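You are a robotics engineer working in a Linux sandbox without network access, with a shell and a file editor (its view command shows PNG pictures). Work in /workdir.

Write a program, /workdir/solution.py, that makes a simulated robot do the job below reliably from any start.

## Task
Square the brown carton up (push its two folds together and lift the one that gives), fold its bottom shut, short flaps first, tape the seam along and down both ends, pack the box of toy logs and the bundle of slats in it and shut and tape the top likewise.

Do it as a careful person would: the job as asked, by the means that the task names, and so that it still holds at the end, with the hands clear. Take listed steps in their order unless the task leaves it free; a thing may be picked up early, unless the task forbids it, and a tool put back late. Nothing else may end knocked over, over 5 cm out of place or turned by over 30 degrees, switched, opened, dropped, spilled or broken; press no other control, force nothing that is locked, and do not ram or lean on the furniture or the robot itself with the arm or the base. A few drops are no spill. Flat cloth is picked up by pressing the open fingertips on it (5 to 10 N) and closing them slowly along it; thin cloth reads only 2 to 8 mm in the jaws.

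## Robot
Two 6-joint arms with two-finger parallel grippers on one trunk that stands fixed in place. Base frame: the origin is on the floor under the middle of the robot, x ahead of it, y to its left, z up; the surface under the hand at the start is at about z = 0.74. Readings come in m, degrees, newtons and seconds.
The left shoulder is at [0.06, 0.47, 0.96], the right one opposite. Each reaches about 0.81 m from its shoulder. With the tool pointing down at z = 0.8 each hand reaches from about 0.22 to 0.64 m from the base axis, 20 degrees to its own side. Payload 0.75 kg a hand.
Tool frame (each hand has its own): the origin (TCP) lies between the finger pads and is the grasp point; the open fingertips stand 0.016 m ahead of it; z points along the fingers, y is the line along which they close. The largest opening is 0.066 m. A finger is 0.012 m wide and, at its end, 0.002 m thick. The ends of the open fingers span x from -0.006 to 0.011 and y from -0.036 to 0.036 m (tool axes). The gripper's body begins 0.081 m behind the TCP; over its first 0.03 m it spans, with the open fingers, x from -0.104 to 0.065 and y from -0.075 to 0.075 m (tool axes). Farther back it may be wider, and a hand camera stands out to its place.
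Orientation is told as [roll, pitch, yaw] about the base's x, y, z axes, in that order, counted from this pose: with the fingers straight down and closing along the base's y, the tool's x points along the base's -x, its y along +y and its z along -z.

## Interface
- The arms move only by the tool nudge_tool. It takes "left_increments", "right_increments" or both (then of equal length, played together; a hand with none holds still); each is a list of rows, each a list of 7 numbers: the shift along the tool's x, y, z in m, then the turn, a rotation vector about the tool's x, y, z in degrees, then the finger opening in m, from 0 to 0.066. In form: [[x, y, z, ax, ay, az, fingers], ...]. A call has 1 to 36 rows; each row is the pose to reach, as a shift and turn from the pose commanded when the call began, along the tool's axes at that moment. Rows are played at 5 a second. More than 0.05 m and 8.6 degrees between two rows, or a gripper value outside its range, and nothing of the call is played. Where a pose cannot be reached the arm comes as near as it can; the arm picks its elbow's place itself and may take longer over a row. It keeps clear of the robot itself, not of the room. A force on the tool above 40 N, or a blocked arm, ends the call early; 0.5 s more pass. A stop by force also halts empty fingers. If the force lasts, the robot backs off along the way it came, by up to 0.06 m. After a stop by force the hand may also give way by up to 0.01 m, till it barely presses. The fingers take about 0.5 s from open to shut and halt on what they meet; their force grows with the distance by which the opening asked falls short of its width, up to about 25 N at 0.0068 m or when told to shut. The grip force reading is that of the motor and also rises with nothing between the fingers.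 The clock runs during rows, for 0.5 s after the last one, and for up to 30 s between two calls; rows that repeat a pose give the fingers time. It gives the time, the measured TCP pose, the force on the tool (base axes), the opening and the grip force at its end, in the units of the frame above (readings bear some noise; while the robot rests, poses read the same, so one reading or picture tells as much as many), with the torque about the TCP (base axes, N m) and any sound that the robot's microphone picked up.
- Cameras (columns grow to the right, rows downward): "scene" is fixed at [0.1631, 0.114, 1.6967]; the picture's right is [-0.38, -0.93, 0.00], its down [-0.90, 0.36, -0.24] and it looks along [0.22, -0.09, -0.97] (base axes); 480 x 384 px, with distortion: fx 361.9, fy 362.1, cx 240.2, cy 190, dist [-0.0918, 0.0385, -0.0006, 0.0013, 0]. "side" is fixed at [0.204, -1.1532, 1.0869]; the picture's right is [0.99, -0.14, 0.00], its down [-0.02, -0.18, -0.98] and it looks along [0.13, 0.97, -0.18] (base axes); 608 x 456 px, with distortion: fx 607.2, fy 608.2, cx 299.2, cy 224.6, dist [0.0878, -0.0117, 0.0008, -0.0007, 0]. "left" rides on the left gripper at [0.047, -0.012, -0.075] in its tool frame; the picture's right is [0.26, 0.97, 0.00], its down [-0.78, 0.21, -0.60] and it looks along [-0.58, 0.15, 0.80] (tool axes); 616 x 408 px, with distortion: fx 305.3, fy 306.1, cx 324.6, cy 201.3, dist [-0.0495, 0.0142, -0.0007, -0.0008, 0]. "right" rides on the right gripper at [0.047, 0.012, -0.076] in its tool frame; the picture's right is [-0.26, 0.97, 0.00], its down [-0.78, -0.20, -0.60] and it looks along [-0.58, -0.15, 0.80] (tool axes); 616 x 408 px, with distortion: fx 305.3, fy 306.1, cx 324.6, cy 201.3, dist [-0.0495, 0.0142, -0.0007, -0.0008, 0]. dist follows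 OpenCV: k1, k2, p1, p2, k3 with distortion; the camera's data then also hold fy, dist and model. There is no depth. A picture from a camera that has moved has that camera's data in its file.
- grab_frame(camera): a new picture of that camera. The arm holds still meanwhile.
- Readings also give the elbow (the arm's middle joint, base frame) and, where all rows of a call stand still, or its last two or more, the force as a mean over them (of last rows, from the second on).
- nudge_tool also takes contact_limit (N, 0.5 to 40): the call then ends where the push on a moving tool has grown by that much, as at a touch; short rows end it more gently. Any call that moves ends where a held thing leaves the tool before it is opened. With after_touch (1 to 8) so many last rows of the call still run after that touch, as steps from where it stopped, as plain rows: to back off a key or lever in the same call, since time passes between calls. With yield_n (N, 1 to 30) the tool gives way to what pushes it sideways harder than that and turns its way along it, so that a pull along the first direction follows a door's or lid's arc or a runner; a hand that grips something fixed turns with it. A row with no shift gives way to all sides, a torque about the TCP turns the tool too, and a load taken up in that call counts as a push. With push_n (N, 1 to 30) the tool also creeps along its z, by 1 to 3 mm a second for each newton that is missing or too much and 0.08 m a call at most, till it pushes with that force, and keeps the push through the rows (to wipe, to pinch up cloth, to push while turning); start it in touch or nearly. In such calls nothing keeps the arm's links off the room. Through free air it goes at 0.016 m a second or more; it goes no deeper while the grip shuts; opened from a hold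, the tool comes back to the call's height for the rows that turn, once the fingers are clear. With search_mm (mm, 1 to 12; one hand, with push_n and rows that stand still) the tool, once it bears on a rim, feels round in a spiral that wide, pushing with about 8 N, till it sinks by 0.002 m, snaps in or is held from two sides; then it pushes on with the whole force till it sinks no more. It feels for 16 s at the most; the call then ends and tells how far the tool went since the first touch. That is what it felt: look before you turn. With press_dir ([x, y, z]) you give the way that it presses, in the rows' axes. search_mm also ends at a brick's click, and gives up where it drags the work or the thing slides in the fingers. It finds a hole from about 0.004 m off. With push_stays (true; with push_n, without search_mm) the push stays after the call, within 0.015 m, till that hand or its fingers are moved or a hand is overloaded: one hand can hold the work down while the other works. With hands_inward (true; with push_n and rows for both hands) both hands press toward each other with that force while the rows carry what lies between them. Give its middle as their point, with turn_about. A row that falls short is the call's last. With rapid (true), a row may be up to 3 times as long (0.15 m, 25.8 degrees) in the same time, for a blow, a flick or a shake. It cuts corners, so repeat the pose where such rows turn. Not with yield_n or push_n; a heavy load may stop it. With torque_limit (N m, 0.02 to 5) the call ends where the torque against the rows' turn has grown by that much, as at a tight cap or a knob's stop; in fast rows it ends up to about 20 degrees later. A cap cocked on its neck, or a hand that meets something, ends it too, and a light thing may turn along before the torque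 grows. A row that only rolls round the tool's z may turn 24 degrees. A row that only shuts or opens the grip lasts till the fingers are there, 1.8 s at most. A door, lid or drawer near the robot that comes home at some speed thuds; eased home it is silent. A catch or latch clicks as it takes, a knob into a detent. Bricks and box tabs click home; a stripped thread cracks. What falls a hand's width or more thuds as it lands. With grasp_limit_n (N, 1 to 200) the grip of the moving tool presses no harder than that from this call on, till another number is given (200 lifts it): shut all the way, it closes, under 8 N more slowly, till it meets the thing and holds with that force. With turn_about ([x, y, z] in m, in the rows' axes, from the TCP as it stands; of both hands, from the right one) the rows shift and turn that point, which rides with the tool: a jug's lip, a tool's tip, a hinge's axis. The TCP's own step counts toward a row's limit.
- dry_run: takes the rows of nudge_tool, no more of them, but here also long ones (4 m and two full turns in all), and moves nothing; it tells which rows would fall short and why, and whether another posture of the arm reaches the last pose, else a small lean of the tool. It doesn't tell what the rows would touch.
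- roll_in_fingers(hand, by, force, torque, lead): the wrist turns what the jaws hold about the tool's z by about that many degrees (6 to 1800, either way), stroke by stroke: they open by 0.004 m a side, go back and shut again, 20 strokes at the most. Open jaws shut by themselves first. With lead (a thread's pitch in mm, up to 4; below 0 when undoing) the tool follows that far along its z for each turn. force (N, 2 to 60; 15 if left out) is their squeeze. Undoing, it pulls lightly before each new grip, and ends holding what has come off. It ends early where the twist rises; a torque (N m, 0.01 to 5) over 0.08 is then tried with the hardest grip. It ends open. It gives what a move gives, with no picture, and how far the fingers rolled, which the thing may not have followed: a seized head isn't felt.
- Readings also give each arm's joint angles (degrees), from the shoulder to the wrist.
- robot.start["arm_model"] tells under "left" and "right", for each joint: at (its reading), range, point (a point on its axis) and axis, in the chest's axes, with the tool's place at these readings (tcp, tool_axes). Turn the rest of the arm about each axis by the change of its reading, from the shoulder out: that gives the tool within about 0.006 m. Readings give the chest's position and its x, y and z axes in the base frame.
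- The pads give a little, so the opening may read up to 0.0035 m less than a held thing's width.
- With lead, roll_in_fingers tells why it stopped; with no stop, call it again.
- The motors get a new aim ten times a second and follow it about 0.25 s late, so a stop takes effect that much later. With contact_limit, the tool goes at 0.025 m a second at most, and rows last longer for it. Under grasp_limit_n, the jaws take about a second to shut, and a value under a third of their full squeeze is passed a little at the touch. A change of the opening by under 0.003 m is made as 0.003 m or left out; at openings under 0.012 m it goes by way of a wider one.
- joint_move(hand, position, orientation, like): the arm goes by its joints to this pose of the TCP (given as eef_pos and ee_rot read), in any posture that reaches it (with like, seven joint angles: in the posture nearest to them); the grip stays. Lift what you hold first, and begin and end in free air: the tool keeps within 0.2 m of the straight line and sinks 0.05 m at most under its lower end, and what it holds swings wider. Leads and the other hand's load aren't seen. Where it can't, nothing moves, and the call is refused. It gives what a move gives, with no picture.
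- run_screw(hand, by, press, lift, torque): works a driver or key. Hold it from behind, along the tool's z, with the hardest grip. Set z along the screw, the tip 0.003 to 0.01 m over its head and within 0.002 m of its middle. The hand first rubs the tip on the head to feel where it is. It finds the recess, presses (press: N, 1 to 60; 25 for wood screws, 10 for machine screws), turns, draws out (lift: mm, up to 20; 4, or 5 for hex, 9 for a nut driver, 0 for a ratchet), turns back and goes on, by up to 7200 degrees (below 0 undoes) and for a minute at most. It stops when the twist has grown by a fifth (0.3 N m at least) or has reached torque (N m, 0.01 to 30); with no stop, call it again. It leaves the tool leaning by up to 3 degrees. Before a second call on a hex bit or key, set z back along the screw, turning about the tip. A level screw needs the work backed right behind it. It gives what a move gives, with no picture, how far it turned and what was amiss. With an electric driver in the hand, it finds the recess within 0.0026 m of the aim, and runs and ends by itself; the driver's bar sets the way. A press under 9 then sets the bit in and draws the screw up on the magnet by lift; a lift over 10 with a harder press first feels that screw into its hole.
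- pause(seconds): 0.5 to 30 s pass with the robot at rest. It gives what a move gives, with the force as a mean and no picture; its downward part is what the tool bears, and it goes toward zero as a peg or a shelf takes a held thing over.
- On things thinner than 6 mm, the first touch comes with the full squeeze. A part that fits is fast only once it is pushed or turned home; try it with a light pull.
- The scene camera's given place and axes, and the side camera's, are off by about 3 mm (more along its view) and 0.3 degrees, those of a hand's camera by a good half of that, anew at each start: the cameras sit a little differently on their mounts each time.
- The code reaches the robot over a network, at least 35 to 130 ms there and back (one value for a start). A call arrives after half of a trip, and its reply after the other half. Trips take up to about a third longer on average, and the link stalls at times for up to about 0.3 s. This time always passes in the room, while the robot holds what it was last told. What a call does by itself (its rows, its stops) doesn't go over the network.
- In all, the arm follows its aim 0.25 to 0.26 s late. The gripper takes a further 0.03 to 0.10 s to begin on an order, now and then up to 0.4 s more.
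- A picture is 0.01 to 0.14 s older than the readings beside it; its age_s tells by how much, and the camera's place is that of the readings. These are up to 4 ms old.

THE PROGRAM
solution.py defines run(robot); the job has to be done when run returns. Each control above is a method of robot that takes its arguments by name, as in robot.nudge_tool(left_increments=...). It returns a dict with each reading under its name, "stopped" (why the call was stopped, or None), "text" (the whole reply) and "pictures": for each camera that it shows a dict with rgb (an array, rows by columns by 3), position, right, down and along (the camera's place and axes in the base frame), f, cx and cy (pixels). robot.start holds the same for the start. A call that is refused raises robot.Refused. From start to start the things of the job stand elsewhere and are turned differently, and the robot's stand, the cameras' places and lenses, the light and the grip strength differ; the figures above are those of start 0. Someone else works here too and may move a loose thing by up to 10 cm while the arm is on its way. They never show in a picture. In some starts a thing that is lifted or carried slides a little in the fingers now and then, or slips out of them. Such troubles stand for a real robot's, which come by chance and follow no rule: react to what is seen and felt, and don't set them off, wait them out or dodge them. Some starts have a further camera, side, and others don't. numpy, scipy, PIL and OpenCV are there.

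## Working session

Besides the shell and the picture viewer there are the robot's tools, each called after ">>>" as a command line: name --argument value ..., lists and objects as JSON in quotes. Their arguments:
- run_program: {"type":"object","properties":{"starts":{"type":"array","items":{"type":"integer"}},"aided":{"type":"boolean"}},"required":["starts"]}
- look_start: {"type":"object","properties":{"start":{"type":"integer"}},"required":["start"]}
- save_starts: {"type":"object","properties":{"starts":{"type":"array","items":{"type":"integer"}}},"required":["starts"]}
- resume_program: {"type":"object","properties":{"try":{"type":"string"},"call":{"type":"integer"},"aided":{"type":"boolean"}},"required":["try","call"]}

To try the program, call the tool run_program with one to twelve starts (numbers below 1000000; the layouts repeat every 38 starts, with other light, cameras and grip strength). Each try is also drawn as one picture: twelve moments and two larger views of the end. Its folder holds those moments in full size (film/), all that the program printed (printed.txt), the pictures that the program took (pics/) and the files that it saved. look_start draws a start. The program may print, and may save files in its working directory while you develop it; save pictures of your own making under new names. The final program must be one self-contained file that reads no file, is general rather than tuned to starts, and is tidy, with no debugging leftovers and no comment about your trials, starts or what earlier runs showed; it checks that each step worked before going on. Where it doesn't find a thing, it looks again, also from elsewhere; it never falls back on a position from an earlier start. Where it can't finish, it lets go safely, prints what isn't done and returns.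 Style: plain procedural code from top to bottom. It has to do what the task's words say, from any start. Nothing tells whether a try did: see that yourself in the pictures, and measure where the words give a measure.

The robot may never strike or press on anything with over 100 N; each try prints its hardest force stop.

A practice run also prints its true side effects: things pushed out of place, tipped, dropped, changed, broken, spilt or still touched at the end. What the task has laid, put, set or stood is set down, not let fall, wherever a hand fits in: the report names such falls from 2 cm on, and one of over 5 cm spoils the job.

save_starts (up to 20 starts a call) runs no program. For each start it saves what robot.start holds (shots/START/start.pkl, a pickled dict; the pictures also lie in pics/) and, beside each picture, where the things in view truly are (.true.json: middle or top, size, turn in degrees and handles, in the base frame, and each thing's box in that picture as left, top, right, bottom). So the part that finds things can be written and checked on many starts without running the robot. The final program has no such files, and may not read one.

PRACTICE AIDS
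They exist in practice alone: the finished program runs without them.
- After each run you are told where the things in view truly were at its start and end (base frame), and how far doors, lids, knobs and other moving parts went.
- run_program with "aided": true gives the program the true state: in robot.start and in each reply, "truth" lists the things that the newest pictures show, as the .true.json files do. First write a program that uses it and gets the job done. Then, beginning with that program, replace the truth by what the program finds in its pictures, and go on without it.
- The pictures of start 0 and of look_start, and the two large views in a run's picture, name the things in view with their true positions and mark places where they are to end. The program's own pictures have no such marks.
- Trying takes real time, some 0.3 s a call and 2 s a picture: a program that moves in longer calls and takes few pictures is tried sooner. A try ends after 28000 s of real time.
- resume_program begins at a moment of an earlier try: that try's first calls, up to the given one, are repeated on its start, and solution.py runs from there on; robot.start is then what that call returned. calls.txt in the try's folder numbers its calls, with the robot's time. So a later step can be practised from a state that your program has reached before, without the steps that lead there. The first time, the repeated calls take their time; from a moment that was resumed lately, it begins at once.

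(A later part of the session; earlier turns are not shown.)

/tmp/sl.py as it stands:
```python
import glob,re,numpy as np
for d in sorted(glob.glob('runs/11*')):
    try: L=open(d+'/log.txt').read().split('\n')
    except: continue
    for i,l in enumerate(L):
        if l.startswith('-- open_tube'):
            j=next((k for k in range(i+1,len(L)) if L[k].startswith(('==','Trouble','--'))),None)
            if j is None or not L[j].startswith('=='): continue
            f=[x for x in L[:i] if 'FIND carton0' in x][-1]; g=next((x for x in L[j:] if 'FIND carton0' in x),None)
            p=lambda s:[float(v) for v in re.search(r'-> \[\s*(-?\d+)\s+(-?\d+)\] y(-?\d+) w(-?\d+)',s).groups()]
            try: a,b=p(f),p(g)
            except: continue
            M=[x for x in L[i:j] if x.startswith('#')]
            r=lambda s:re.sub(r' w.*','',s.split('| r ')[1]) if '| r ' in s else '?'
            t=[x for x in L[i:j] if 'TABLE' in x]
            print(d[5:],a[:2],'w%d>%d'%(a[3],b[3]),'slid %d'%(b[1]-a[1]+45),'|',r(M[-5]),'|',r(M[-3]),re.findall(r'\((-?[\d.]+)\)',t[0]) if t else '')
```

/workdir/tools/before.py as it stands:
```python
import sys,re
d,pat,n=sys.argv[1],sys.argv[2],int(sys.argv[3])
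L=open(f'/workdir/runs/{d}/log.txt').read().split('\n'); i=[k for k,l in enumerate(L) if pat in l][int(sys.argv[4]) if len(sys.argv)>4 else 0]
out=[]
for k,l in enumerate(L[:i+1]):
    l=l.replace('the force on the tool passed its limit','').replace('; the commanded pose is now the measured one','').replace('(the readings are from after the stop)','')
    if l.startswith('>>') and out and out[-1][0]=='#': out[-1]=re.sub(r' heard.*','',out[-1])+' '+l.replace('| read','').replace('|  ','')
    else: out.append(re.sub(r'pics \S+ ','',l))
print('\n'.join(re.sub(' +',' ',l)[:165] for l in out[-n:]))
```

>>> run_program --starts '[69,5,39,34,10,20,32,17]' --aided true

```text
start 69: the program ran to its end; ended at 379 s after 251 calls; force stops 0; side effects: none; picture: runs/115_start69/film.png
truly, at the start (base frame, m): brown carton middle [0.437, -0.06, 0.742], turned -90.0 degrees; box of toy logs middle [0.367, 0.13, 0.761], turned 0.0 degrees; brown carton inside top [0.397, -0.06, 0.813], turned -90.0 degrees; bundle of slats middle [0.522, 0.156, 0.755], turned 6.0 degrees; brown carton back bottom flap middle [0.356, -0.2, 0.751], turned to 0.0 degrees (shut 90.0, open 0.0); brown carton back wall middle [0.437, -0.2, 0.751], turned to 178.0 degrees (shut 90.0, open 0.0); brown carton right bottom flap middle [0.36, -0.235, 0.744], turned to -0.0 degrees (shut 90.0, open 0.0); brown carton front bottom flap middle [0.356, -0.06, 0.742], turned to 0.0 degrees (shut 90.0, open 0.0); brown carton left bottom flap middle [0.36, -0.025, 0.748], turned to 0.0 degrees (shut 90.0, open 0.0); brown carton back top flap middle [0.518, -0.2, 0.751], turned to 0.0 degrees (shut 90.0, open 0.0); brown carton left wall middle [0.437, -0.025, 0.748], turned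 to 2.0 degrees (shut 90.0, open 0.0); brown carton front top flap middle [0.518, -0.06, 0.742], turned to 0.0 degrees (shut 90.0, open 0.0); brown carton left top flap middle [0.514, -0.025, 0.748], turned to 0.0 degrees (shut 90.0, open 0.0); red tape gun middle [0.456, -0.415, 0.769], turned 0.0 degrees; carton leaflet middle [0.741, -0.13, 0.873], turned -90.0 degrees
truly, at the end (base frame, m): brown carton middle [0.31, -0.198, 0.856], turned -44.0 degrees; box of toy logs middle [0.367, 0.13, 0.761], turned 0.0 degrees; brown carton inside top [0.361, -0.147, 0.896], turned -44.0 degrees; bundle of slats middle [0.522, 0.156, 0.755], turned 6.0 degrees; brown carton right bottom flap middle [0.441, -0.227, 0.934], turned to 0.0 degrees (shut 90.0, open 0.0); brown carton front bottom flap middle [0.31, -0.198, 0.938], turned to 0.2 degrees (shut 90.0, open 0.0); brown carton right wall middle [0.441, -0.226, 0.856], turned to 84.6 degrees (shut 90.0, open 0.0); brown carton back bottom flap middle [0.42, -0.105, 0.938], turned to 0.3 degrees (shut 90.0, open 0.0); red tape gun middle [0.456, -0.415, 0.769], turned 0.0 degrees; brown carton right top flap middle [0.441, -0.226, 0.779], turned to 0.0 degrees (shut 90.0, open 0.0); brown carton back wall middle [0.42, -0.105, 0.856], turned to 95.4 degrees (shut 90.0, open 0.0); brown carton left bottom flap middle [0.289, -0.077, 0.934], turned to 0.7 degrees (shut 90.0, open 0.0); brown carton front top flap middle [0.31, -0.198, 0.775], turned to 0.2 degrees (shut 90.0, open 0.0)
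truly, parts that move: brown carton back bottom flap turns from 90 (shut) to 0 (open) degrees: 0 at the start, 0 to 0.3 on the way, 0.3 at the end; brown carton back wall turns from 90 (shut) to 0 (open) degrees: 178 at the start, 45 to 178 on the way, 95.4 at the end; brown carton right bottom flap turns from 90 (shut) to 0 (open) degrees: -0 at the start, -0.3 to -0 on the way, 0 at the end; brown carton front bottom flap turns from 90 (shut) to 0 (open) degrees: 0 at the start, 0 to 0.2 on the way, 0.2 at the end; brown carton left bottom flap turns from 90 (shut) to 0 (open) degrees: 0 at the start, 0 to 0.7 on the way, 0.7 at the end; brown carton back top flap turns from 90 (shut) to 0 (open) degrees: 0 at the start, 0 to 1 on the way, 1 at the end; brown carton left wall turns from 90 (shut) to 0 (open) degrees: 2 at the start, 2 to 135 on the way, 84.6 at the end; brown carton front top flap turns from 90 (shut) to 0 (open) degrees: 0 at the start, 0 to 0.2 on the way, 0.2 at the end

start 5: the program ran to its end; ended at 122 s after 68 calls; force stops 0; side effects: none; picture: runs/115_start5/film.png
truly, at the start (base frame, m): brown carton middle [0.414, -0.074, 0.742], turned -90.0 degrees; box of toy logs middle [0.32, 0.132, 0.761], turned 108.0 degrees; brown carton inside top [0.375, -0.074, 0.813], turned -90.0 degrees; bundle of slats middle [0.465, 0.156, 0.755], turned -12.0 degrees; brown carton back bottom flap middle [0.334, -0.214, 0.751], turned to 0.0 degrees (shut 90.0, open 0.0); brown carton front bottom flap middle [0.333, -0.074, 0.742], turned to 0.0 degrees (shut 90.0, open 0.0); brown carton right bottom flap middle [0.338, -0.249, 0.744], turned to -0.0 degrees (shut 90.0, open 0.0); brown carton back wall middle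 [0.416, -0.213, 0.751], turned to 178.0 degrees (shut 90.0, open 0.0); brown carton left bottom flap middle [0.337, -0.039, 0.748], turned to 0.0 degrees (shut 90.0, open 0.0); brown carton right wall middle [0.416, -0.249, 0.744], turned to 2.0 degrees (shut 90.0, open 0.0); brown carton left wall middle [0.414, -0.038, 0.748], turned to 2.0 degrees (shut 90.0, open 0.0); brown carton back top flap middle [0.497, -0.213, 0.751], turned to 0.0 degrees (shut 90.0, open 0.0); brown carton right top flap middle [0.493, -0.248, 0.744], turned to -0.0 degrees (shut 90.0, open 0.0); brown carton front top flap middle [0.496, -0.073, 0.742], turned to 0.0 degrees (shut 90.0, open 0.0); brown carton left top flap middle [0.491, -0.038, 0.748], turned to 0.0 degrees (shut 90.0, open 0.0); red tape gun middle [0.442, -0.448, 0.769], turned 11.0 degrees
truly, at the end (base frame, m): brown carton middle [0.309, -0.199, 0.856], turned -43.0 degrees; box of toy logs middle [0.32, 0.132, 0.761], turned 108.0 degrees; brown carton inside top [0.358, -0.146, 0.896], turned -43.0 degrees; bundle of slats middle [0.465, 0.156, 0.755], turned -12.0 degrees; brown carton right bottom flap middle [0.442, -0.226, 0.934], turned to -0.0 degrees (shut 90.0, open 0.0); brown carton front bottom flap middle [0.309, -0.199, 0.938], turned to 0.2 degrees (shut 90.0, open 0.0); brown carton right wall middle [0.442, -0.226, 0.856], turned to 82.6 degrees (shut 90.0, open 0.0); brown carton back bottom flap middle [0.42, -0.107, 0.938], turned to 0.0 degrees (shut 90.0, open 0.0); red tape gun middle [0.442, -0.448, 0.769], turned 11.0 degrees; brown carton right top flap middle [0.442, -0.226, 0.779], turned to -0.0 degrees (shut 90.0, open 0.0); brown carton back wall middle [0.42, -0.107, 0.856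], turned to 97.4 degrees (shut 90.0, open 0.0); brown carton left bottom flap middle [0.287, -0.079, 0.934], turned to 0.0 degrees (shut 90.0, open 0.0); brown carton front top flap middle [0.309, -0.198, 0.775], turned to 1.1 degrees (shut 90.0, open 0.0)
truly, parts that move: brown carton back bottom flap turns from 90 (shut) to 0 (open) degrees: 0 at the start, 0 to 0 on the way, 0 at the end; brown carton front bottom flap turns from 90 (shut) to 0 (open) degrees: 0 at the start, 0 to 0.2 on the way, 0.2 at the end; brown carton right bottom flap turns from 90 (shut) to 0 (open) degrees: -0 at the start, -0 to -0 on the way, -0 at the end; brown carton back wall turns from 90 (shut) to 0 (open) degrees: 178 at the start, 45 to 178 on the way, 97.4 at the end; brown carton left bottom flap turns from 90 (shut) to 0 (open) degrees: 0 at the start, 0 to 0 on the way, 0 at the end; brown carton right wall turns from 90 (shut) to 0 (open) degrees: 2 at the start, 2 to 135.1 on the way, 82.6 at the end; brown carton left wall turns from 90 (shut) to 0 (open) degrees: 2 at the start, 2 to 135.1 on the way, 82.6 at the end; brown carton back top flap turns from 90 (shut) to 0 (open) degrees: 0 at the start, 0 to 0.2 on the way, 0.2 at the end

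start 39: the program ran to its end; ended at 151 s after 82 calls; force stops 0; side effects: none; picture: runs/115_start39/film.png
truly, at the start (base frame, m): brown carton middle [0.351, -0.058, 0.742], turned -84.0 degrees; box of toy logs middle [0.373, 0.138, 0.761], turned -25.0 degrees; brown carton inside top [0.311, -0.062, 0.813], turned -84.0 degrees; bundle of slats middle [0.55, 0.122, 0.755], turned -3.0 degrees; brown carton back wall middle [0.366, -0.197, 0.751], turned to 178.0 degrees (shut 90.0, open 0.0); brown carton back bottom flap middle [0.285, -0.206, 0.751], turned to 0.0 degrees (shut 90.0, open 0.0); brown carton left wall middle [0.347, -0.023, 0.748], turned to 2.0 degrees (shut 90.0, open 0.0); brown carton front bottom flap middle [0.27, -0.067, 0.742], turned to 0.0 degrees (shut 90.0, open 0.0); brown carton left bottom flap middle [0.27, -0.032, 0.748], turned to 0.0 degrees (shut 90.0, open 0.0); brown carton right wall middle [0.37, -0.232, 0.744], turned to 2.0 degrees (shut 90.0, open 0.0); brown carton back top flap middle [0.447, -0.188, 0.751], turned to 0.0 degrees (shut 90.0, open 0.0); brown carton front top flap middle [0.431, -0.049, 0.742], turned to 0.0 degrees (shut 90.0, open 0.0); brown carton right bottom flap middle [0.293, -0.241, 0.744], turned to -0.0 degrees (shut 90.0, open 0.0); brown carton left top flap middle [0.424, -0.015, 0.748], turned to 0.0 degrees (shut 90.0, open 0.0); brown carton right top flap middle [0.447, -0.224, 0.744], turned to -0.0 degrees (shut 90.0, open 0.0); carton leaflet middle [0.702, -0.135, 0.873], turned -85.0 degrees
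truly, at the end (base frame, m): brown carton middle [0.315, -0.194, 0.856], turned -44.0 degrees; box of toy logs middle [0.373, 0.138, 0.761], turned -25.0 degrees; brown carton inside top [0.364, -0.142, 0.896], turned -44.0 degrees; bundle of slats middle [0.55, 0.122, 0.755], turned -3.0 degrees; brown carton right bottom flap middle [0.445, -0.22, 0.934], turned to -0.0 degrees (shut 90.0, open 0.0); brown carton front bottom flap middle [0.315, -0.194, 0.938], turned to 0.2 degrees (shut 90.0, open 0.0); brown carton right wall middle [0.445, -0.22, 0.856], turned to 85.6 degrees (shut 90.0, open 0.0); brown carton back bottom flap middle [0.422, -0.098, 0.938], turned to 0.0 degrees (shut 90.0, open 0.0); red tape gun middle [0.507, -0.455, 0.769], turned 5.0 degrees; brown carton right top flap middle [0.445, -0.22, 0.779], turned to 0.0 degrees (shut 90.0, open 0.0); brown carton back wall middle [0.422, -0.098, 0.856], turned to 94.4 degrees (shut 90.0, open 0.0); brown carton left bottom flap middle [0.291, -0.072, 0.934], turned to 0.0 degrees (shut 90.0, open 0.0); brown carton front top flap middle [0.315, -0.194, 0.775], turned to 0.3 degrees (shut 90.0, open 0.0)
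truly, parts that move: brown carton back wall turns from 90 (shut) to 0 (open) degrees: 178 at the start, 45 to 178 on the way, 94.4 at the end; brown carton back bottom flap turns from 90 (shut) to 0 (open) degrees: 0 at the start, 0 to 0 on the way, 0 at the end; brown carton left wall turns from 90 (shut) to 0 (open) degrees: 2 at the start, 2 to 135.1 on the way, 85.6 at the end; brown carton front bottom flap turns from 90 (shut) to 0 (open) degrees: 0 at the start, 0 to 0.2 on the way, 0.2 at the end; brown carton left bottom flap turns from 90 (shut) to 0 (open) degrees: 0 at the start, 0 to 0 on the way, 0 at the end; brown carton right wall turns from 90 (shut) to 0 (open) degrees: 2 at the start, 2 to 135.1 on the way, 85.6 at the end; brown carton back top flap turns from 90 (shut) to 0 (open) degrees: 0 at the start, 0 to 1.7 on the way, 1.7 at the end; brown carton front top flap turns from 90 (shut) to 0 (open) degrees: 0 at the start, 0 to 0.4 on the way, 0.3 at the end

start 34: the program ran to its end; ended at 123 s after 68 calls; force stops 0; side effects: none; picture: runs/115_start34/film.png
truly, at the start (base frame, m): brown carton middle [0.448, -0.068, 0.742], turned -91.0 degrees; box of toy logs middle [0.335, 0.148, 0.761], turned 7.0 degrees; brown carton inside top [0.409, -0.067, 0.813], turned -91.0 degrees; bundle of slats middle [0.499, 0.132, 0.755], turned 35.0 degrees; brown carton left bottom flap middle [0.372, -0.031, 0.748], turned to 0.0 degrees (shut 90.0, open 0.0); brown carton left wall middle [0.449, -0.033, 0.748], turned to 2.0 degrees (shut 90.0, open 0.0); brown carton front bottom flap middle [0.367, -0.066, 0.742], turned to 0.0 degrees (shut 90.0, open 0.0); brown carton left top flap middle [0.526,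 -0.034, 0.748], turned to 0.0 degrees (shut 90.0, open 0.0); brown carton front top flap middle [0.53, -0.07, 0.742], turned to 0.0 degrees (shut 90.0, open 0.0); brown carton back bottom flap middle [0.364, -0.206, 0.751], turned to 0.0 degrees (shut 90.0, open 0.0); brown carton right bottom flap middle [0.368, -0.241, 0.744], turned to -0.0 degrees (shut 90.0, open 0.0); brown carton back wall middle [0.446, -0.208, 0.751], turned to 178.0 degrees (shut 90.0, open 0.0); brown carton right wall middle [0.445, -0.243, 0.744], turned to 2.0 degrees (shut 90.0, open 0.0); brown carton back top flap middle [0.527, -0.209, 0.751], turned to 0.0 degrees (shut 90.0, open 0.0); brown carton right top flap middle [0.522, -0.244, 0.744], turned to -0.0 degrees (shut 90.0, open 0.0)
truly, at the end (base frame, m): brown carton middle [0.308, -0.195, 0.856], turned -44.0 degrees; box of toy logs middle [0.335, 0.148, 0.761], turned 7.0 degrees; brown carton inside top [0.358, -0.143, 0.896], turned -44.0 degrees; bundle of slats middle [0.499, 0.132, 0.755], turned 35.0 degrees; brown carton right bottom flap middle [0.44, -0.223, 0.934], turned to -0.0 degrees (shut 90.0, open 0.0); brown carton front bottom flap middle [0.308, -0.195, 0.938], turned to 0.2 degrees (shut 90.0, open 0.0); brown carton right wall middle [0.44, -0.223, 0.856], turned to 83.8 degrees (shut 90.0, open 0.0); brown carton back bottom flap middle [0.418, -0.103, 0.938], turned to 0.0 degrees (shut 90.0, open 0.0); red tape gun middle [0.453, -0.457, 0.769], turned -3.0 degrees; brown carton right top flap middle [0.44, -0.223, 0.779], turned to -0.0 degrees (shut 90.0, open 0.0); brown carton back wall middle [0.418, -0.103, 0.856], turned to 96.2 degrees (shut 90.0, open 0.0); brown carton left bottom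 flap middle [0.286, -0.075, 0.934], turned to 0.0 degrees (shut 90.0, open 0.0); brown carton front top flap middle [0.308, -0.195, 0.775], turned to 0.8 degrees (shut 90.0, open 0.0)
truly, parts that move: brown carton left bottom flap turns from 90 (shut) to 0 (open) degrees: 0 at the start, 0 to 0 on the way, 0 at the end; brown carton left wall turns from 90 (shut) to 0 (open) degrees: 2 at the start, 2 to 135.1 on the way, 83.8 at the end; brown carton front bottom flap turns from 90 (shut) to 0 (open) degrees: 0 at the start, 0 to 0.2 on the way, 0.2 at the end; brown carton left top flap turns from 90 (shut) to 0 (open) degrees: 0 at the start, 0 to 0 on the way, 0 at the end; brown carton front top flap turns from 90 (shut) to 0 (open) degrees: 0 at the start, 0 to 1 on the way, 0.8 at the end; brown carton back bottom flap turns from 90 (shut) to 0 (open) degrees: 0 at the start, 0 to 0 on the way, 0 at the end; brown carton right bottom flap turns from 90 (shut) to 0 (open) degrees: -0 at the start, -0 to -0 on the way, -0 at the end; brown carton back wall turns from 90 (shut) to 0 (open) degrees: 178 at the start, 45 to 178 on the way, 96.2 at the end

start 10: the program ran to its end; ended at 149 s after 85 calls; force stops 0; side effects: none; picture: runs/115_start10/film.png
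truly, at the start (base frame, m): brown carton middle [0.487, -0.06, 0.742], turned -90.0 degrees; box of toy logs middle [0.408, 0.164, 0.761], turned -151.0 degrees; brown carton inside top [0.447, -0.06, 0.813], turned -90.0 degrees; bundle of slats middle [0.603, 0.158, 0.755], turned 6.0 degrees; brown carton front bottom flap middle [0.406, -0.06, 0.742], turned to 0.0 degrees (shut 90.0, open 0.0); brown carton left bottom flap middle [0.41, -0.025, 0.748], turned to 0.0 degrees (shut 90.0, open 0.0); brown carton back bottom flap middle [0.406, -0.2, 0.751], turned to 0.0 degrees (shut 90.0, open 0.0); brown carton left wall middle [0.487, -0.025, 0.748], turned to 2.0 degrees (shut 90.0, open 0.0); brown carton right bottom flap middle [0.41, -0.235, 0.744], turned to -0.0 degrees (shut 90.0, open 0.0); brown carton back wall middle [0.487, -0.2, 0.751], turned to 178.0 degrees (shut 90.0, open 0.0); brown carton right wall middle [0.487, -0.235, 0.744], turned to 2.0 degrees (shut 90.0, open 0.0); brown carton left top flap middle [0.564, -0.025, 0.748], turned to 0.0 degrees (shut 90.0, open 0.0); brown carton front top flap middle [0.568, -0.06, 0.742], turned to 0.0 degrees (shut 90.0, open 0.0); brown carton back top flap middle [0.568, -0.2, 0.751], turned to 0.0 degrees (shut 90.0, open 0.0); brown carton right top flap middle [0.565, -0.235, 0.744], turned to -0.0 degrees (shut 90.0, open 0.0)
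truly, at the end (base frame, m): brown carton middle [0.398, -0.136, 0.856], turned -40.0 degrees; box of toy logs middle [0.408, 0.164, 0.761], turned -151.0 degrees; brown carton inside top [0.443, -0.081, 0.896], turned -40.0 degrees; bundle of slats middle [0.603, 0.158, 0.755], turned 6.0 degrees; brown carton right bottom flap middle [0.537, -0.162, 0.934], turned to 0.0 degrees (shut 90.0, open 0.0); brown carton front bottom flap middle [0.398, -0.136, 0.938], turned to 0.2 degrees (shut 90.0, open 0.0); brown carton right wall middle [0.537, -0.162, 0.856], turned to 75.9 degrees (shut 90.0, open 0.0); red tape gun middle [0.506, -0.414, 0.769], turned 0.0 degrees; brown carton left bottom flap middle [0.373, -0.025, 0.934], turned to 0.0 degrees (shut 90.0, open 0.0); brown carton back bottom flap middle [0.513, -0.051, 0.938], turned to 0.0 degrees (shut 90.0, open 0.0); brown carton right top flap middle [0.537, -0.162, 0.779], turned to -0.3 degrees (shut 90.0, open 0.0); brown carton left wall middle [0.373, -0.025, 0.856], turned to 75.9 degrees (shut 90.0, open 0.0)
truly, parts that move: brown carton front bottom flap turns from 90 (shut) to 0 (open) degrees: 0 at the start, 0 to 0.2 on the way, 0.2 at the end; brown carton left bottom flap turns from 90 (shut) to 0 (open) degrees: 0 at the start, 0 to 0 on the way, 0 at the end; brown carton back bottom flap turns from 90 (shut) to 0 (open) degrees: 0 at the start, 0 to 0.1 on the way, 0 at the end; brown carton left wall turns from 90 (shut) to 0 (open) degrees: 2 at the start, 2 to 135.1 on the way, 75.9 at the end; brown carton right bottom flap turns from 90 (shut) to 0 (open) degrees: -0 at the start, -0 to -0 on the way, 0 at the end; brown carton back wall turns from 90 (shut) to 0 (open) degrees: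 178 at the start, 45 to 178 on the way, 104.1 at the end; brown carton right wall turns from 90 (shut) to 0 (open) degrees: 2 at the start, 2 to 135.1 on the way, 75.9 at the end; brown carton left top flap turns from 90 (shut) to 0 (open) degrees: 0 at the start, -0.5 to 0 on the way, -0.5 at the end

start 20: the program ran to its end; ended at 127 s after 68 calls; force stops 0; side effects: none; picture: runs/115_start20/film.png
truly, at the start (base frame, m): brown carton middle [0.474, -0.014, 0.742], turned -107.0 degrees; box of toy logs middle [0.428, 0.179, 0.761], turned 10.0 degrees; brown carton inside top [0.436, -0.002, 0.813], turned -107.0 degrees; bundle of slats middle [0.567, 0.25, 0.755], turned 0.0 degrees; brown carton back bottom flap middle [0.355, -0.124, 0.751], turned to 0.0 degrees (shut 90.0, open 0.0); brown carton right bottom flap middle [0.348, -0.158, 0.744], turned to -0.0 degrees (shut 90.0, open 0.0); brown carton front bottom flap middle [0.396, 0.01, 0.742], turned to 0.0 degrees (shut 90.0, open 0.0); brown carton left bottom flap middle [0.411, 0.042, 0.748], turned to 0.0 degrees (shut 90.0, open 0.0); brown carton back wall middle [0.433, -0.148, 0.751], turned to 178.0 degrees (shut 90.0, open 0.0); brown carton left wall middle [0.485, 0.019, 0.748], turned to 2.0 degrees (shut 90.0, open 0.0); brown carton back top flap middle [0.51, -0.172, 0.751], turned to 0.0 degrees (shut 90.0, open 0.0); brown carton front top flap middle [0.552, -0.038, 0.742], turned to 0.0 degrees (shut 90.0, open 0.0); brown carton left top flap middle [0.559, -0.004, 0.748], turned to 0.0 degrees (shut 90.0, open 0.0)
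truly, at the end (base frame, m): brown carton middle [0.338, -0.196, 0.856], turned -46.0 degrees; box of toy logs middle [0.428, 0.179, 0.761], turned 10.0 degrees; brown carton inside top [0.39, -0.146, 0.896], turned -46.0 degrees; bundle of slats middle [0.567, 0.25, 0.755], turned 0.0 degrees; brown carton right bottom flap middle [0.468, -0.227, 0.934], turned to -0.0 degrees (shut 90.0, open 0.0); brown carton front bottom flap middle [0.338, -0.196, 0.938], turned to 0.2 degrees (shut 90.0, open 0.0); brown carton right wall middle [0.468, -0.227, 0.856], turned to 85.0 degrees (shut 90.0, open 0.0); brown carton back bottom flap middle [0.45, -0.105, 0.938], turned to 0.0 degrees (shut 90.0, open 0.0); brown carton right top flap middle [0.468, -0.227, 0.779], turned to -0.0 degrees (shut 90.0, open 0.0); brown carton back wall middle [0.45, -0.105, 0.856], turned to 95.0 degrees (shut 90.0, open 0.0); brown carton left bottom flap middle [0.32, -0.073, 0.934], turned to 0.0 degrees (shut 90.0, open 0.0); red tape gun middle [0.601, -0.39, 0.769], turned 7.0 degrees; brown carton front top flap middle [0.338, -0.195, 0.775], turned to 0.4 degrees (shut 90.0, open 0.0); brown carton left wall middle [0.32, -0.073, 0.856], turned to 85.0 degrees (shut 90.0, open 0.0)
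truly, parts that move: brown carton back bottom flap turns from 90 (shut) to 0 (open) degrees: 0 at the start, 0 to 0 on the way, 0 at the end; brown carton right bottom flap turns from 90 (shut) to 0 (open) degrees: -0 at the start, -0 to -0 on the way, -0 at the end; brown carton front bottom flap turns from 90 (shut) to 0 (open) degrees: 0 at the start, 0 to 0.2 on the way, 0.2 at the end; brown carton left bottom flap turns from 90 (shut) to 0 (open) degrees: 0 at the start, 0 to 0 on the way, 0 at the end; brown carton back wall turns from 90 (shut) to 0 (open) degrees: 178 at the start, 45 to 178 on the way, 95 at the end; brown carton left wall turns from 90 (shut) to 0 (open) degrees: 2 at the start, 2 to 135.1 on the way, 85 at the end; brown carton back top flap turns from 90 (shut) to 0 (open) degrees: 0 at the start, 0 to 0.5 on the way, 0.5 at the end; brown carton front top flap turns from 90 (shut) to 0 (open) degrees: 0 at the start, 0 to 0.5 on the way, 0.4 at the end

start 32: the program ran to its end; ended at 149 s after 83 calls; force stops 0; side effects: none; picture: runs/115_start32/film.png
truly, at the start (base frame, m): box of toy logs middle [0.397, 0.136, 0.761], turned 109.0 degrees; brown carton inside top [0.447, -0.077, 0.813], turned -92.0 degrees; bundle of slats middle [0.575, 0.123, 0.755], turned -20.0 degrees; packing scale tare button middle [0.385, 0.741, 0.899], slid to -0.0 (shut 0.0, open 0.002); packing scale middle [0.33, 0.827, 0.889], turned 0.0 degrees; notepad middle [0.1, 0.827, 0.884], turned 2.0 degrees; brown carton back bottom flap middle [0.4, -0.216, 0.751], turned to 0.0 degrees (shut 90.0, open 0.0); brown carton front bottom flap middle [0.405, -0.076, 0.742], turned to 0.0 degrees (shut 90.0, open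 0.0); brown carton left bottom flap middle [0.41, -0.041, 0.748], turned to 0.0 degrees (shut 90.0, open 0.0); brown carton right bottom flap middle [0.403, -0.251, 0.744], turned to -0.0 degrees (shut 90.0, open 0.0); brown carton back wall middle [0.482, -0.218, 0.751], turned to 178.0 degrees (shut 90.0, open 0.0); brown carton left wall middle [0.487, -0.043, 0.748], turned to 2.0 degrees (shut 90.0, open 0.0); brown carton right wall middle [0.481, -0.254, 0.744], turned to 2.0 degrees (shut 90.0, open 0.0); brown carton back top flap middle [0.563, -0.221, 0.751], turned to 0.0 degrees (shut 90.0, open 0.0); right finishing bench drawer middle [0.079, 0.814, 0.759], slid to 0.0 (shut 0.0, open 0.385); brown carton front top flap middle [0.568, -0.081, 0.742], turned to 0.0 degrees (shut 90.0, open 0.0)
truly, at the end (base frame, m): brown carton middle [0.345, -0.201, 0.856], turned -48.0 degrees; box of toy logs middle [0.397, 0.136, 0.761], turned 109.0 degrees; brown carton inside top [0.398, -0.153, 0.896], turned -48.0 degrees; bundle of slats middle [0.575, 0.123, 0.755], turned -20.0 degrees; brown carton right bottom flap middle [0.475, -0.237, 0.934], turned to -0.0 degrees (shut 90.0, open 0.0); brown carton front bottom flap middle [0.346, -0.201, 0.938], turned to 0.3 degrees (shut 90.0, open 0.0); brown carton right wall middle [0.475, -0.237, 0.856], turned to 84.4 degrees (shut 90.0, open 0.0); brown carton back bottom flap middle [0.46, -0.115, 0.938], turned to 0.0 degrees (shut 90.0, open 0.0); brown carton left bottom flap middle [0.331, -0.079, 0.934], turned to 0.0 degrees (shut 90.0, open 0.0); brown carton right top flap middle [0.475, -0.237, 0.779], turned to -0.0 degrees (shut 90.0, open 0.0); brown carton back wall middle [0.46, -0.115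, 0.856], turned to 95.6 degrees (shut 90.0, open 0.0); red tape gun middle [0.563, -0.412, 0.769], turned -1.0 degrees; brown carton front top flap middle [0.345, -0.201, 0.775], turned to -0.3 degrees (shut 90.0, open 0.0); brown carton left wall middle [0.331, -0.079, 0.856], turned to 84.4 degrees (shut 90.0, open 0.0)
truly, parts that move: packing scale tare button slides from 0 (shut) to 2 (open) mm: -0 at the start, -0 to -0 on the way, -0 at the end; brown carton back bottom flap turns from 90 (shut) to 0 (open) degrees: 0 at the start, 0 to 0 on the way, 0 at the end; brown carton front bottom flap turns from 90 (shut) to 0 (open) degrees: 0 at the start, 0 to 0.3 on the way, 0.3 at the end; brown carton left bottom flap turns from 90 (shut) to 0 (open) degrees: 0 at the start, 0 to 0 on the way, 0 at the end; brown carton right bottom flap turns from 90 (shut) to 0 (open) degrees: -0 at the start, -0 to -0 on the way, -0 at the end; brown carton back wall turns from 90 (shut) to 0 (open) degrees: 178 at the start, 45 to 178 on the way, 95.6 at the end; brown carton left wall turns from 90 (shut) to 0 (open) degrees: 2 at the start, 2 to 135 on the way, 84.4 at the end; brown carton right wall turns from 90 (shut) to 0 (open) degrees: 2 at the start, 2 to 135 on the way, 84.4 at the end

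start 17: the program ran to its end; ended at 155 s after 83 calls; force stops 0; side effects: none; picture: runs/115_start17/film.png
truly, at the start (base frame, m): brown carton middle [0.366, -0.071, 0.742], turned -60.0 degrees; box of toy logs middle [0.345, 0.134, 0.761], turned 147.0 degrees; brown carton inside top [0.331, -0.091, 0.813], turned -60.0 degrees; bundle of slats middle [0.504, 0.153, 0.755], turned 151.0 degrees; brown carton front bottom flap middle [0.295, -0.111, 0.742], turned to 0.0 degrees (shut 90.0, open 0.0); brown carton left bottom flap middle [0.281, -0.079, 0.748], turned to 0.0 degrees (shut 90.0, open 0.0); brown carton left top flap middle [0.415, -0.002, 0.748], turned to 0.0 degrees (shut 90.0, open 0.0); brown carton back bottom flap middle [0.365, -0.233, 0.751], turned to 0.0 degrees (shut 90.0, open 0.0); brown carton left wall middle [0.348, -0.04, 0.748], turned to 2.0 degrees (shut 90.0, open 0.0); brown carton back wall middle [0.435, -0.192, 0.751], turned to 178.0 degrees (shut 90.0, open 0.0); brown carton right bottom flap middle [0.386, -0.261, 0.744], turned to -0.0 degrees (shut 90.0, open 0.0); brown carton front top flap middle [0.436, -0.03, 0.742], turned to 0.0 degrees (shut 90.0, open 0.0); brown carton right wall middle [0.453, -0.223, 0.744], turned to 2.0 degrees (shut 90.0, open 0.0); brown carton back top flap middle [0.506, -0.151, 0.751], turned to 0.0 degrees (shut 90.0, open 0.0); brown carton right top flap middle [0.52, -0.184, 0.744], turned to -0.0 degrees (shut 90.0, open 0.0); red tape gun middle [0.463, -0.435, 0.769], turned 10.0 degrees
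truly, at the end (base frame, m): brown carton middle [0.307, -0.198, 0.856], turned -44.0 degrees; box of toy logs middle [0.345, 0.134, 0.761], turned 147.0 degrees; brown carton inside top [0.356, -0.146, 0.896], turned -44.0 degrees; bundle of slats middle [0.504, 0.153, 0.755], turned 151.0 degrees; brown carton right bottom flap middle [0.439, -0.225, 0.934], turned to -0.0 degrees (shut 90.0, open 0.0); brown carton front bottom flap middle [0.307, -0.198, 0.938], turned to 0.2 degrees (shut 90.0, open 0.0); brown carton right wall middle [0.439, -0.225, 0.856], turned to 83.9 degrees (shut 90.0, open 0.0); brown carton back bottom flap middle [0.416, -0.104, 0.938], turned to 0.0 degrees (shut 90.0, open 0.0); red tape gun middle [0.463, -0.435, 0.769], turned 10.0 degrees; brown carton right top flap middle [0.439, -0.225, 0.779], turned to -0.0 degrees (shut 90.0, open 0.0); brown carton back wall middle [0.416, -0.104, 0.856], turned to 96.1 degrees (shut 90.0, open 0.0); brown carton left bottom flap middle [0.284, -0.077, 0.934], turned to 0.0 degrees (shut 90.0, open 0.0); brown carton front top flap middle [0.307, -0.197, 0.775], turned to 0.4 degrees (shut 90.0, open 0.0)
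truly, parts that move: brown carton front bottom flap turns from 90 (shut) to 0 (open) degrees: 0 at the start, 0 to 0.2 on the way, 0.2 at the end; brown carton left bottom flap turns from 90 (shut) to 0 (open) degrees: 0 at the start, 0 to 0 on the way, 0 at the end; brown carton left top flap turns from 90 (shut) to 0 (open) degrees: 0 at the start, 0 to 0 on the way, 0 at the end; brown carton back bottom flap turns from 90 (shut) to 0 (open) degrees: 0 at the start, 0 to 0 on the way, 0 at the end; brown carton left wall turns from 90 (shut) to 0 (open) degrees: 2 at the start, 2 to 135.1 on the way, 83.9 at the end; brown carton back wall turns from 90 (shut) to 0 (open) degrees: 178 at the start, 45 to 178 on the way, 96.1 at the end; brown carton right bottom flap turns from 90 (shut) to 0 (open) degrees: -0 at the start, -0 to -0 on the way, -0 at the end; brown carton front top flap turns from 90 (shut) to 0 (open) degrees: 0 at the start, 0 to 0.4 on the way, 0.4 at the end
```

```bash
cd /workdir && python3 /tmp/sl.py; for d in runs/115_*; do echo $d $(grep -c Trouble $d/log.txt) $(tail -2 $d/log.txt | tr '\n' ' ' | cut -c1-100); grep Trouble $d/log.txt; done
```

```text
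110_start17 [433.0, -69.0] w0>83 slid 3 | [410 -228 897] e[0 -1 3] a0.5 F[-8 -8 23] | [431 -131 860] e[6 -11  9] a0.6 F[-11 -14 20] ['-0.4', '-1.2']
110_start18 [436.0, -51.0] w-1>82 slid 7 | [395 -206 899] e[1 -1 3] a0.3 F[-7 -9 21] | [428 -109 862] e[6 -8 11] a0.7 F[-12 -14 22] ['2.1', '0.4']
110_start34 [456.0, -71.0] w1>82 slid 20 | [455 -233 900] e[1 -3 3] a0.3 F[-9 -8 24] | [463 -137 853] e[8 -14  2] a1.1 F[-9 -12 17] ['2.6', '2.6']
110_start36 [388.0, 0.0] w0>82 slid 4 | [387 -161 895] e[1 -1 3] a0.7 F[-5 -9 24] | [396 -62 858] e[9 -10  7] a0.7 F[-7 -14 20] ['-2.8', '-1.8']
110_start39 [370.0, -90.0] w3>82 slid 22 | [386 -250 898] e[2 -1 3] a0.5 F[-6 -8 24] | [382 -152 851] e[7 -11  0] a0.7 F[-6 -12 18] ['4.4', '0.6']
110_start40 [447.0, -14.0] w1>83 slid 39 | [422 -173 897] e[-1 -2 2] a0.3 F[-8 -11 24] | [442 -77 844] e[3 -12 -7] a1.8 F[-11 -12 10] ['-0.2', '-0.9']
110_start5 [431.0, -69.0] w2>82 slid 27 | [404 -226 897] e[0 0 4] a0.4 F[-8 -8 24] | [426 -130 849] e[4 -10 -2] a1.2 F[-8 -11 13] ['1.4', '0.2']
110_start69 [443.0, -76.0] w1>82 slid 6 | [417 -234 895] e[0 0 2] a0.6 F[-11 -8 23] | [441 -139 858] e[6 -11  7] a0.8 F[-12 -14 20] ['1.3', '-1.6']
115_start10 [467.0, -45.0] w0>84 slid 5 | [472 -208 899] e[2 -3 2] a0.4 F[-11 -8 17] | [479 -113 861] e[11 -16 10] a1.3 F[-14 -17 22] ['2.4', '-2.7']
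115_start17 [431.0, -67.0] w0>84 slid 4 | [411 -226 896] e[2 -1 3] a0.8 F[-8 -7 19] | [431 -129 859] e[7 -11  8] a0.9 F[-11 -14 21] ['-1.8', '-1.0']
115_start20 [474.0, -22.0] w0>84 slid 3 | [426 -176 898] e[1 -2 2] a0.5 F[-9 -9 16] | [464 -81 861] e[6 -9 10] a0.6 F[-12 -17 22] ['1.6', '1.8']
115_start32 [422.0, -94.0] w2>82 slid 21 | [430 -252 899] e[0 1 4] a0.5 F[-11 -6 21] | [430 -160 851] e[6 -15  0] a1.2 F[-10 -12 17] ['3.1', '0.9']
115_start34 [456.0, -72.0] w2>84 slid 2 | [455 -234 900] e[2 -3 3] a0.3 F[-8 -6 20] | [466 -139 863] e[11 -15 12] a1.3 F[-11 -15 24] ['3.7', '2.3']
115_start39 [375.0, -81.0] w3>83 slid 11 | [352 -238 898] e[2 0 3] a0.6 F[-6 -7 18] | [372 -142 855] e[5 -10  4] a0.7 F[-7 -14 23] ['5.2', '0.5']
115_start5 [415.0, -74.0] w2>84 slid -3 | [416 -234 898] e[0 -1 3] a0.4 F[-8 -8 19] | [424 -137 861] e[9 -12 10] a1.1 F[-9 -14 23] ['1.5', '0.3']
115_start69 [477.0, -39.0] w1>82 slid 41 | [450 -197 896] e[0 -1 3] a0.9 F[-8 -9 19] | [472 -104 842] e[4 -13 -9] a1.8 F[-12 -14 11] ['1.8', '-1.4']
runs/115_start10 0 FIND carton162 pics 83-85 [83/5/0 91/3/4 92/2/2] 1.6s -> [459 -91] y139 w77 f[ 0 -2 4] err[4 2] -
runs/115_start17 0 FIND carton162 pics 81-83 [89/1/5 94/1/0 90/1/1] 1.4s -> [ 365 -152] y136 w86 f[2 1 1] err[ 4 -1]
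runs/115_start20 0 FIND carton162 pics 66-68 [86/1/0 93/0/3 92/2/0] 1.5s -> [ 391 -157] y133 w86 f[1 1 2] err[-3 -7]
runs/115_start32 0 FIND carton162 pics 81-83 [84/2/0 93/1/3 95/1/4] 1.6s -> [ 400 -161] y132 w87 f[2 0 2] err[-2 -3]
runs/115_start34 0 FIND carton162 pics 66-68 [84/3/0 93/1/0 95/1/2] 1.5s -> [ 368 -151] y136 w85 f[ 1 -1 1] err[ 5 -
runs/115_start39 0 FIND carton162 pics 80-82 [83/4/0 94/1/0 91/2/1] 1.5s -> [ 369 -151] y135 w88 f[0 0 1] err[ 0 -5]
runs/115_start5 0 FIND carton162 pics 66-68 [84/3/0 94/1/0 92/1/3] 1.7s -> [ 364 -151] y137 w87 f[0 1 2] err[0 2] 0.
runs/115_start69 5 FIND carton162 pics 249-251 [83/2/1 94/1/1 90/2/3] 1.5s -> [ 366 -150] y135 w88 f[1 1 2] err[1 1]
Trouble: a fingertip has ridden over its fold
Trouble: a fingertip has ridden over its fold
Trouble: a fingertip has slid off its fold
Trouble: a fingertip has ridden over its fold
Trouble: a fingertip has ridden over its fold
```

```bash
cd /workdir && grep -n -v '^#' runs/115_start69/log.txt | cut -c1-200 | sed -n 1,200p | grep -i 'TABLE\|Trouble\|^[0-9]*:--\|carton0\|==' | head -70
```

```text
1:== get_bearings
18:== square_up
20:  FIND carton0 pics 24-26 [94/0/0 94/0/0 95/0/0] 0.3s -> [439 -60] y89 w1 f[] err[2 0] -0.6 || rb=-0 | C[ 437 -130  746] y90
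24:-- drag_flat
31:== square_up
35:  FIND carton0 pics 37-39 [94/0/0 94/0/0 96/0/0] 0.3s -> [466 -50] y81 w1 f[] err[2 0] -0.0 || | C[ 454 -119  746] y81
39:-- open_tube
51:  TABLE {'left': np.float64(1.6), 'right': np.float64(-1.4)}
54:Trouble: a fingertip has ridden over its fold
55:-- let_go
58:== square_up
62:  FIND carton0 pics 59-61 [94/0/0 94/0/0 95/0/0] 0.3s -> [467 -42] y81 w1 f[] err[2 0] -0.6 ||
66:-- open_tube
78:  TABLE {'left': np.float64(1.4), 'right': np.float64(-1.2)}
81:Trouble: a fingertip has ridden over its fold
82:-- let_go
85:== square_up
89:  FIND carton0 pics 81-83 [94/0/0 95/0/0 96/0/0] 0.3s -> [469 -34] y81 w1 f[] err[ 3 -1] -0.9 ||
93:-- open_tube
105:  TABLE {'left': np.float64(1.7), 'right': np.float64(-1.0)}
110:Trouble: a fingertip has slid off its fold
111:-- let_go
114:== square_up
118:  FIND carton0 pics 105-107 [94/0/0 94/0/0 95/0/0] 0.3s -> [462 -53] y84 w1 f[] err[2 0] 0.0 || rb=-0 | C[ 454 -122  746] y84
122:-- drag_flat
129:== square_up
135:  FIND carton0 pics 123-125 [94/0/0 94/0/0 96/0/0] 0.3s -> [472 -56] y80 w1 f[] err[2 0] -0.3 || | C[ 458 -125  746] y80
142:-- drag_flat
149:== square_up
153:  FIND carton0 pics 148-150 [94/0/0 94/0/0 95/0/0] 0.3s -> [472 -43] y80 w1 f[] err[ 1 -1] -0.8 ||
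157:-- open_tube
169:  TABLE {'left': np.float64(1.8), 'right': np.float64(-1.2)}
172:Trouble: a fingertip has ridden over its fold
173:-- let_go
176:== square_up
180:  FIND carton0 pics 170-172 [94/0/0 95/0/0 96/0/0] 0.3s -> [473 -35] y80 w1 f[] err[2 0] -0.6 ||
184:-- open_tube
196:  TABLE {'left': np.float64(1.5), 'right': np.float64(-1.4)}
199:Trouble: a fingertip has ridden over its fold
200:-- let_go
203:== square_up
207:  FIND carton0 pics 192-194 [94/0/0 95/0/0 96/0/0] 0.2s -> [474 -27] y81 w1 f[] err[ 2 -1] -0.4 ||
211:-- drag_flat
218:== square_up
222:  FIND carton0 pics 205-207 [94/0/0 94/0/0 95/0/0] 0.3s -> [477 -39] y80 w1 f[] err[ 2 -1] 0.3 ||
226:-- open_tube
238:  TABLE {'left': np.float64(1.8), 'right': np.float64(-1.4)}
247:== square_up
251:  FIND carton0 pics 231-233 [95/0/1 93/0/15 90/2/5] 0.3s -> [474 -43] y81 w82 f[] err[ 3 -1] 0.1 || bb=0 lb=1 rb=0 | C[469 -55 812] y81
255:-- carry
265:== square_up
```

```bash
cd /workdir && python3 tools/before.py runs/115_start69 Trouble 9 | cut -c1-200 | head -80
```

```text
Traceback (most recent call last):
  File "/workdir/tools/before.py", line 3, in <module>
    L=open(f'/workdir/runs/{d}/log.txt').read().split('\n'); i=[k for k,l in enumerate(L) if pat in l][int(sys.argv[4]) if len(sys.argv)>4 else 0]
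      ~~~~^^^^^^^^^^^^^^^^^^^^^^^^^^^^^^
FileNotFoundError: [Errno 2] No such file or directory: '/workdir/runs/runs/115_start69/log.txt'
```

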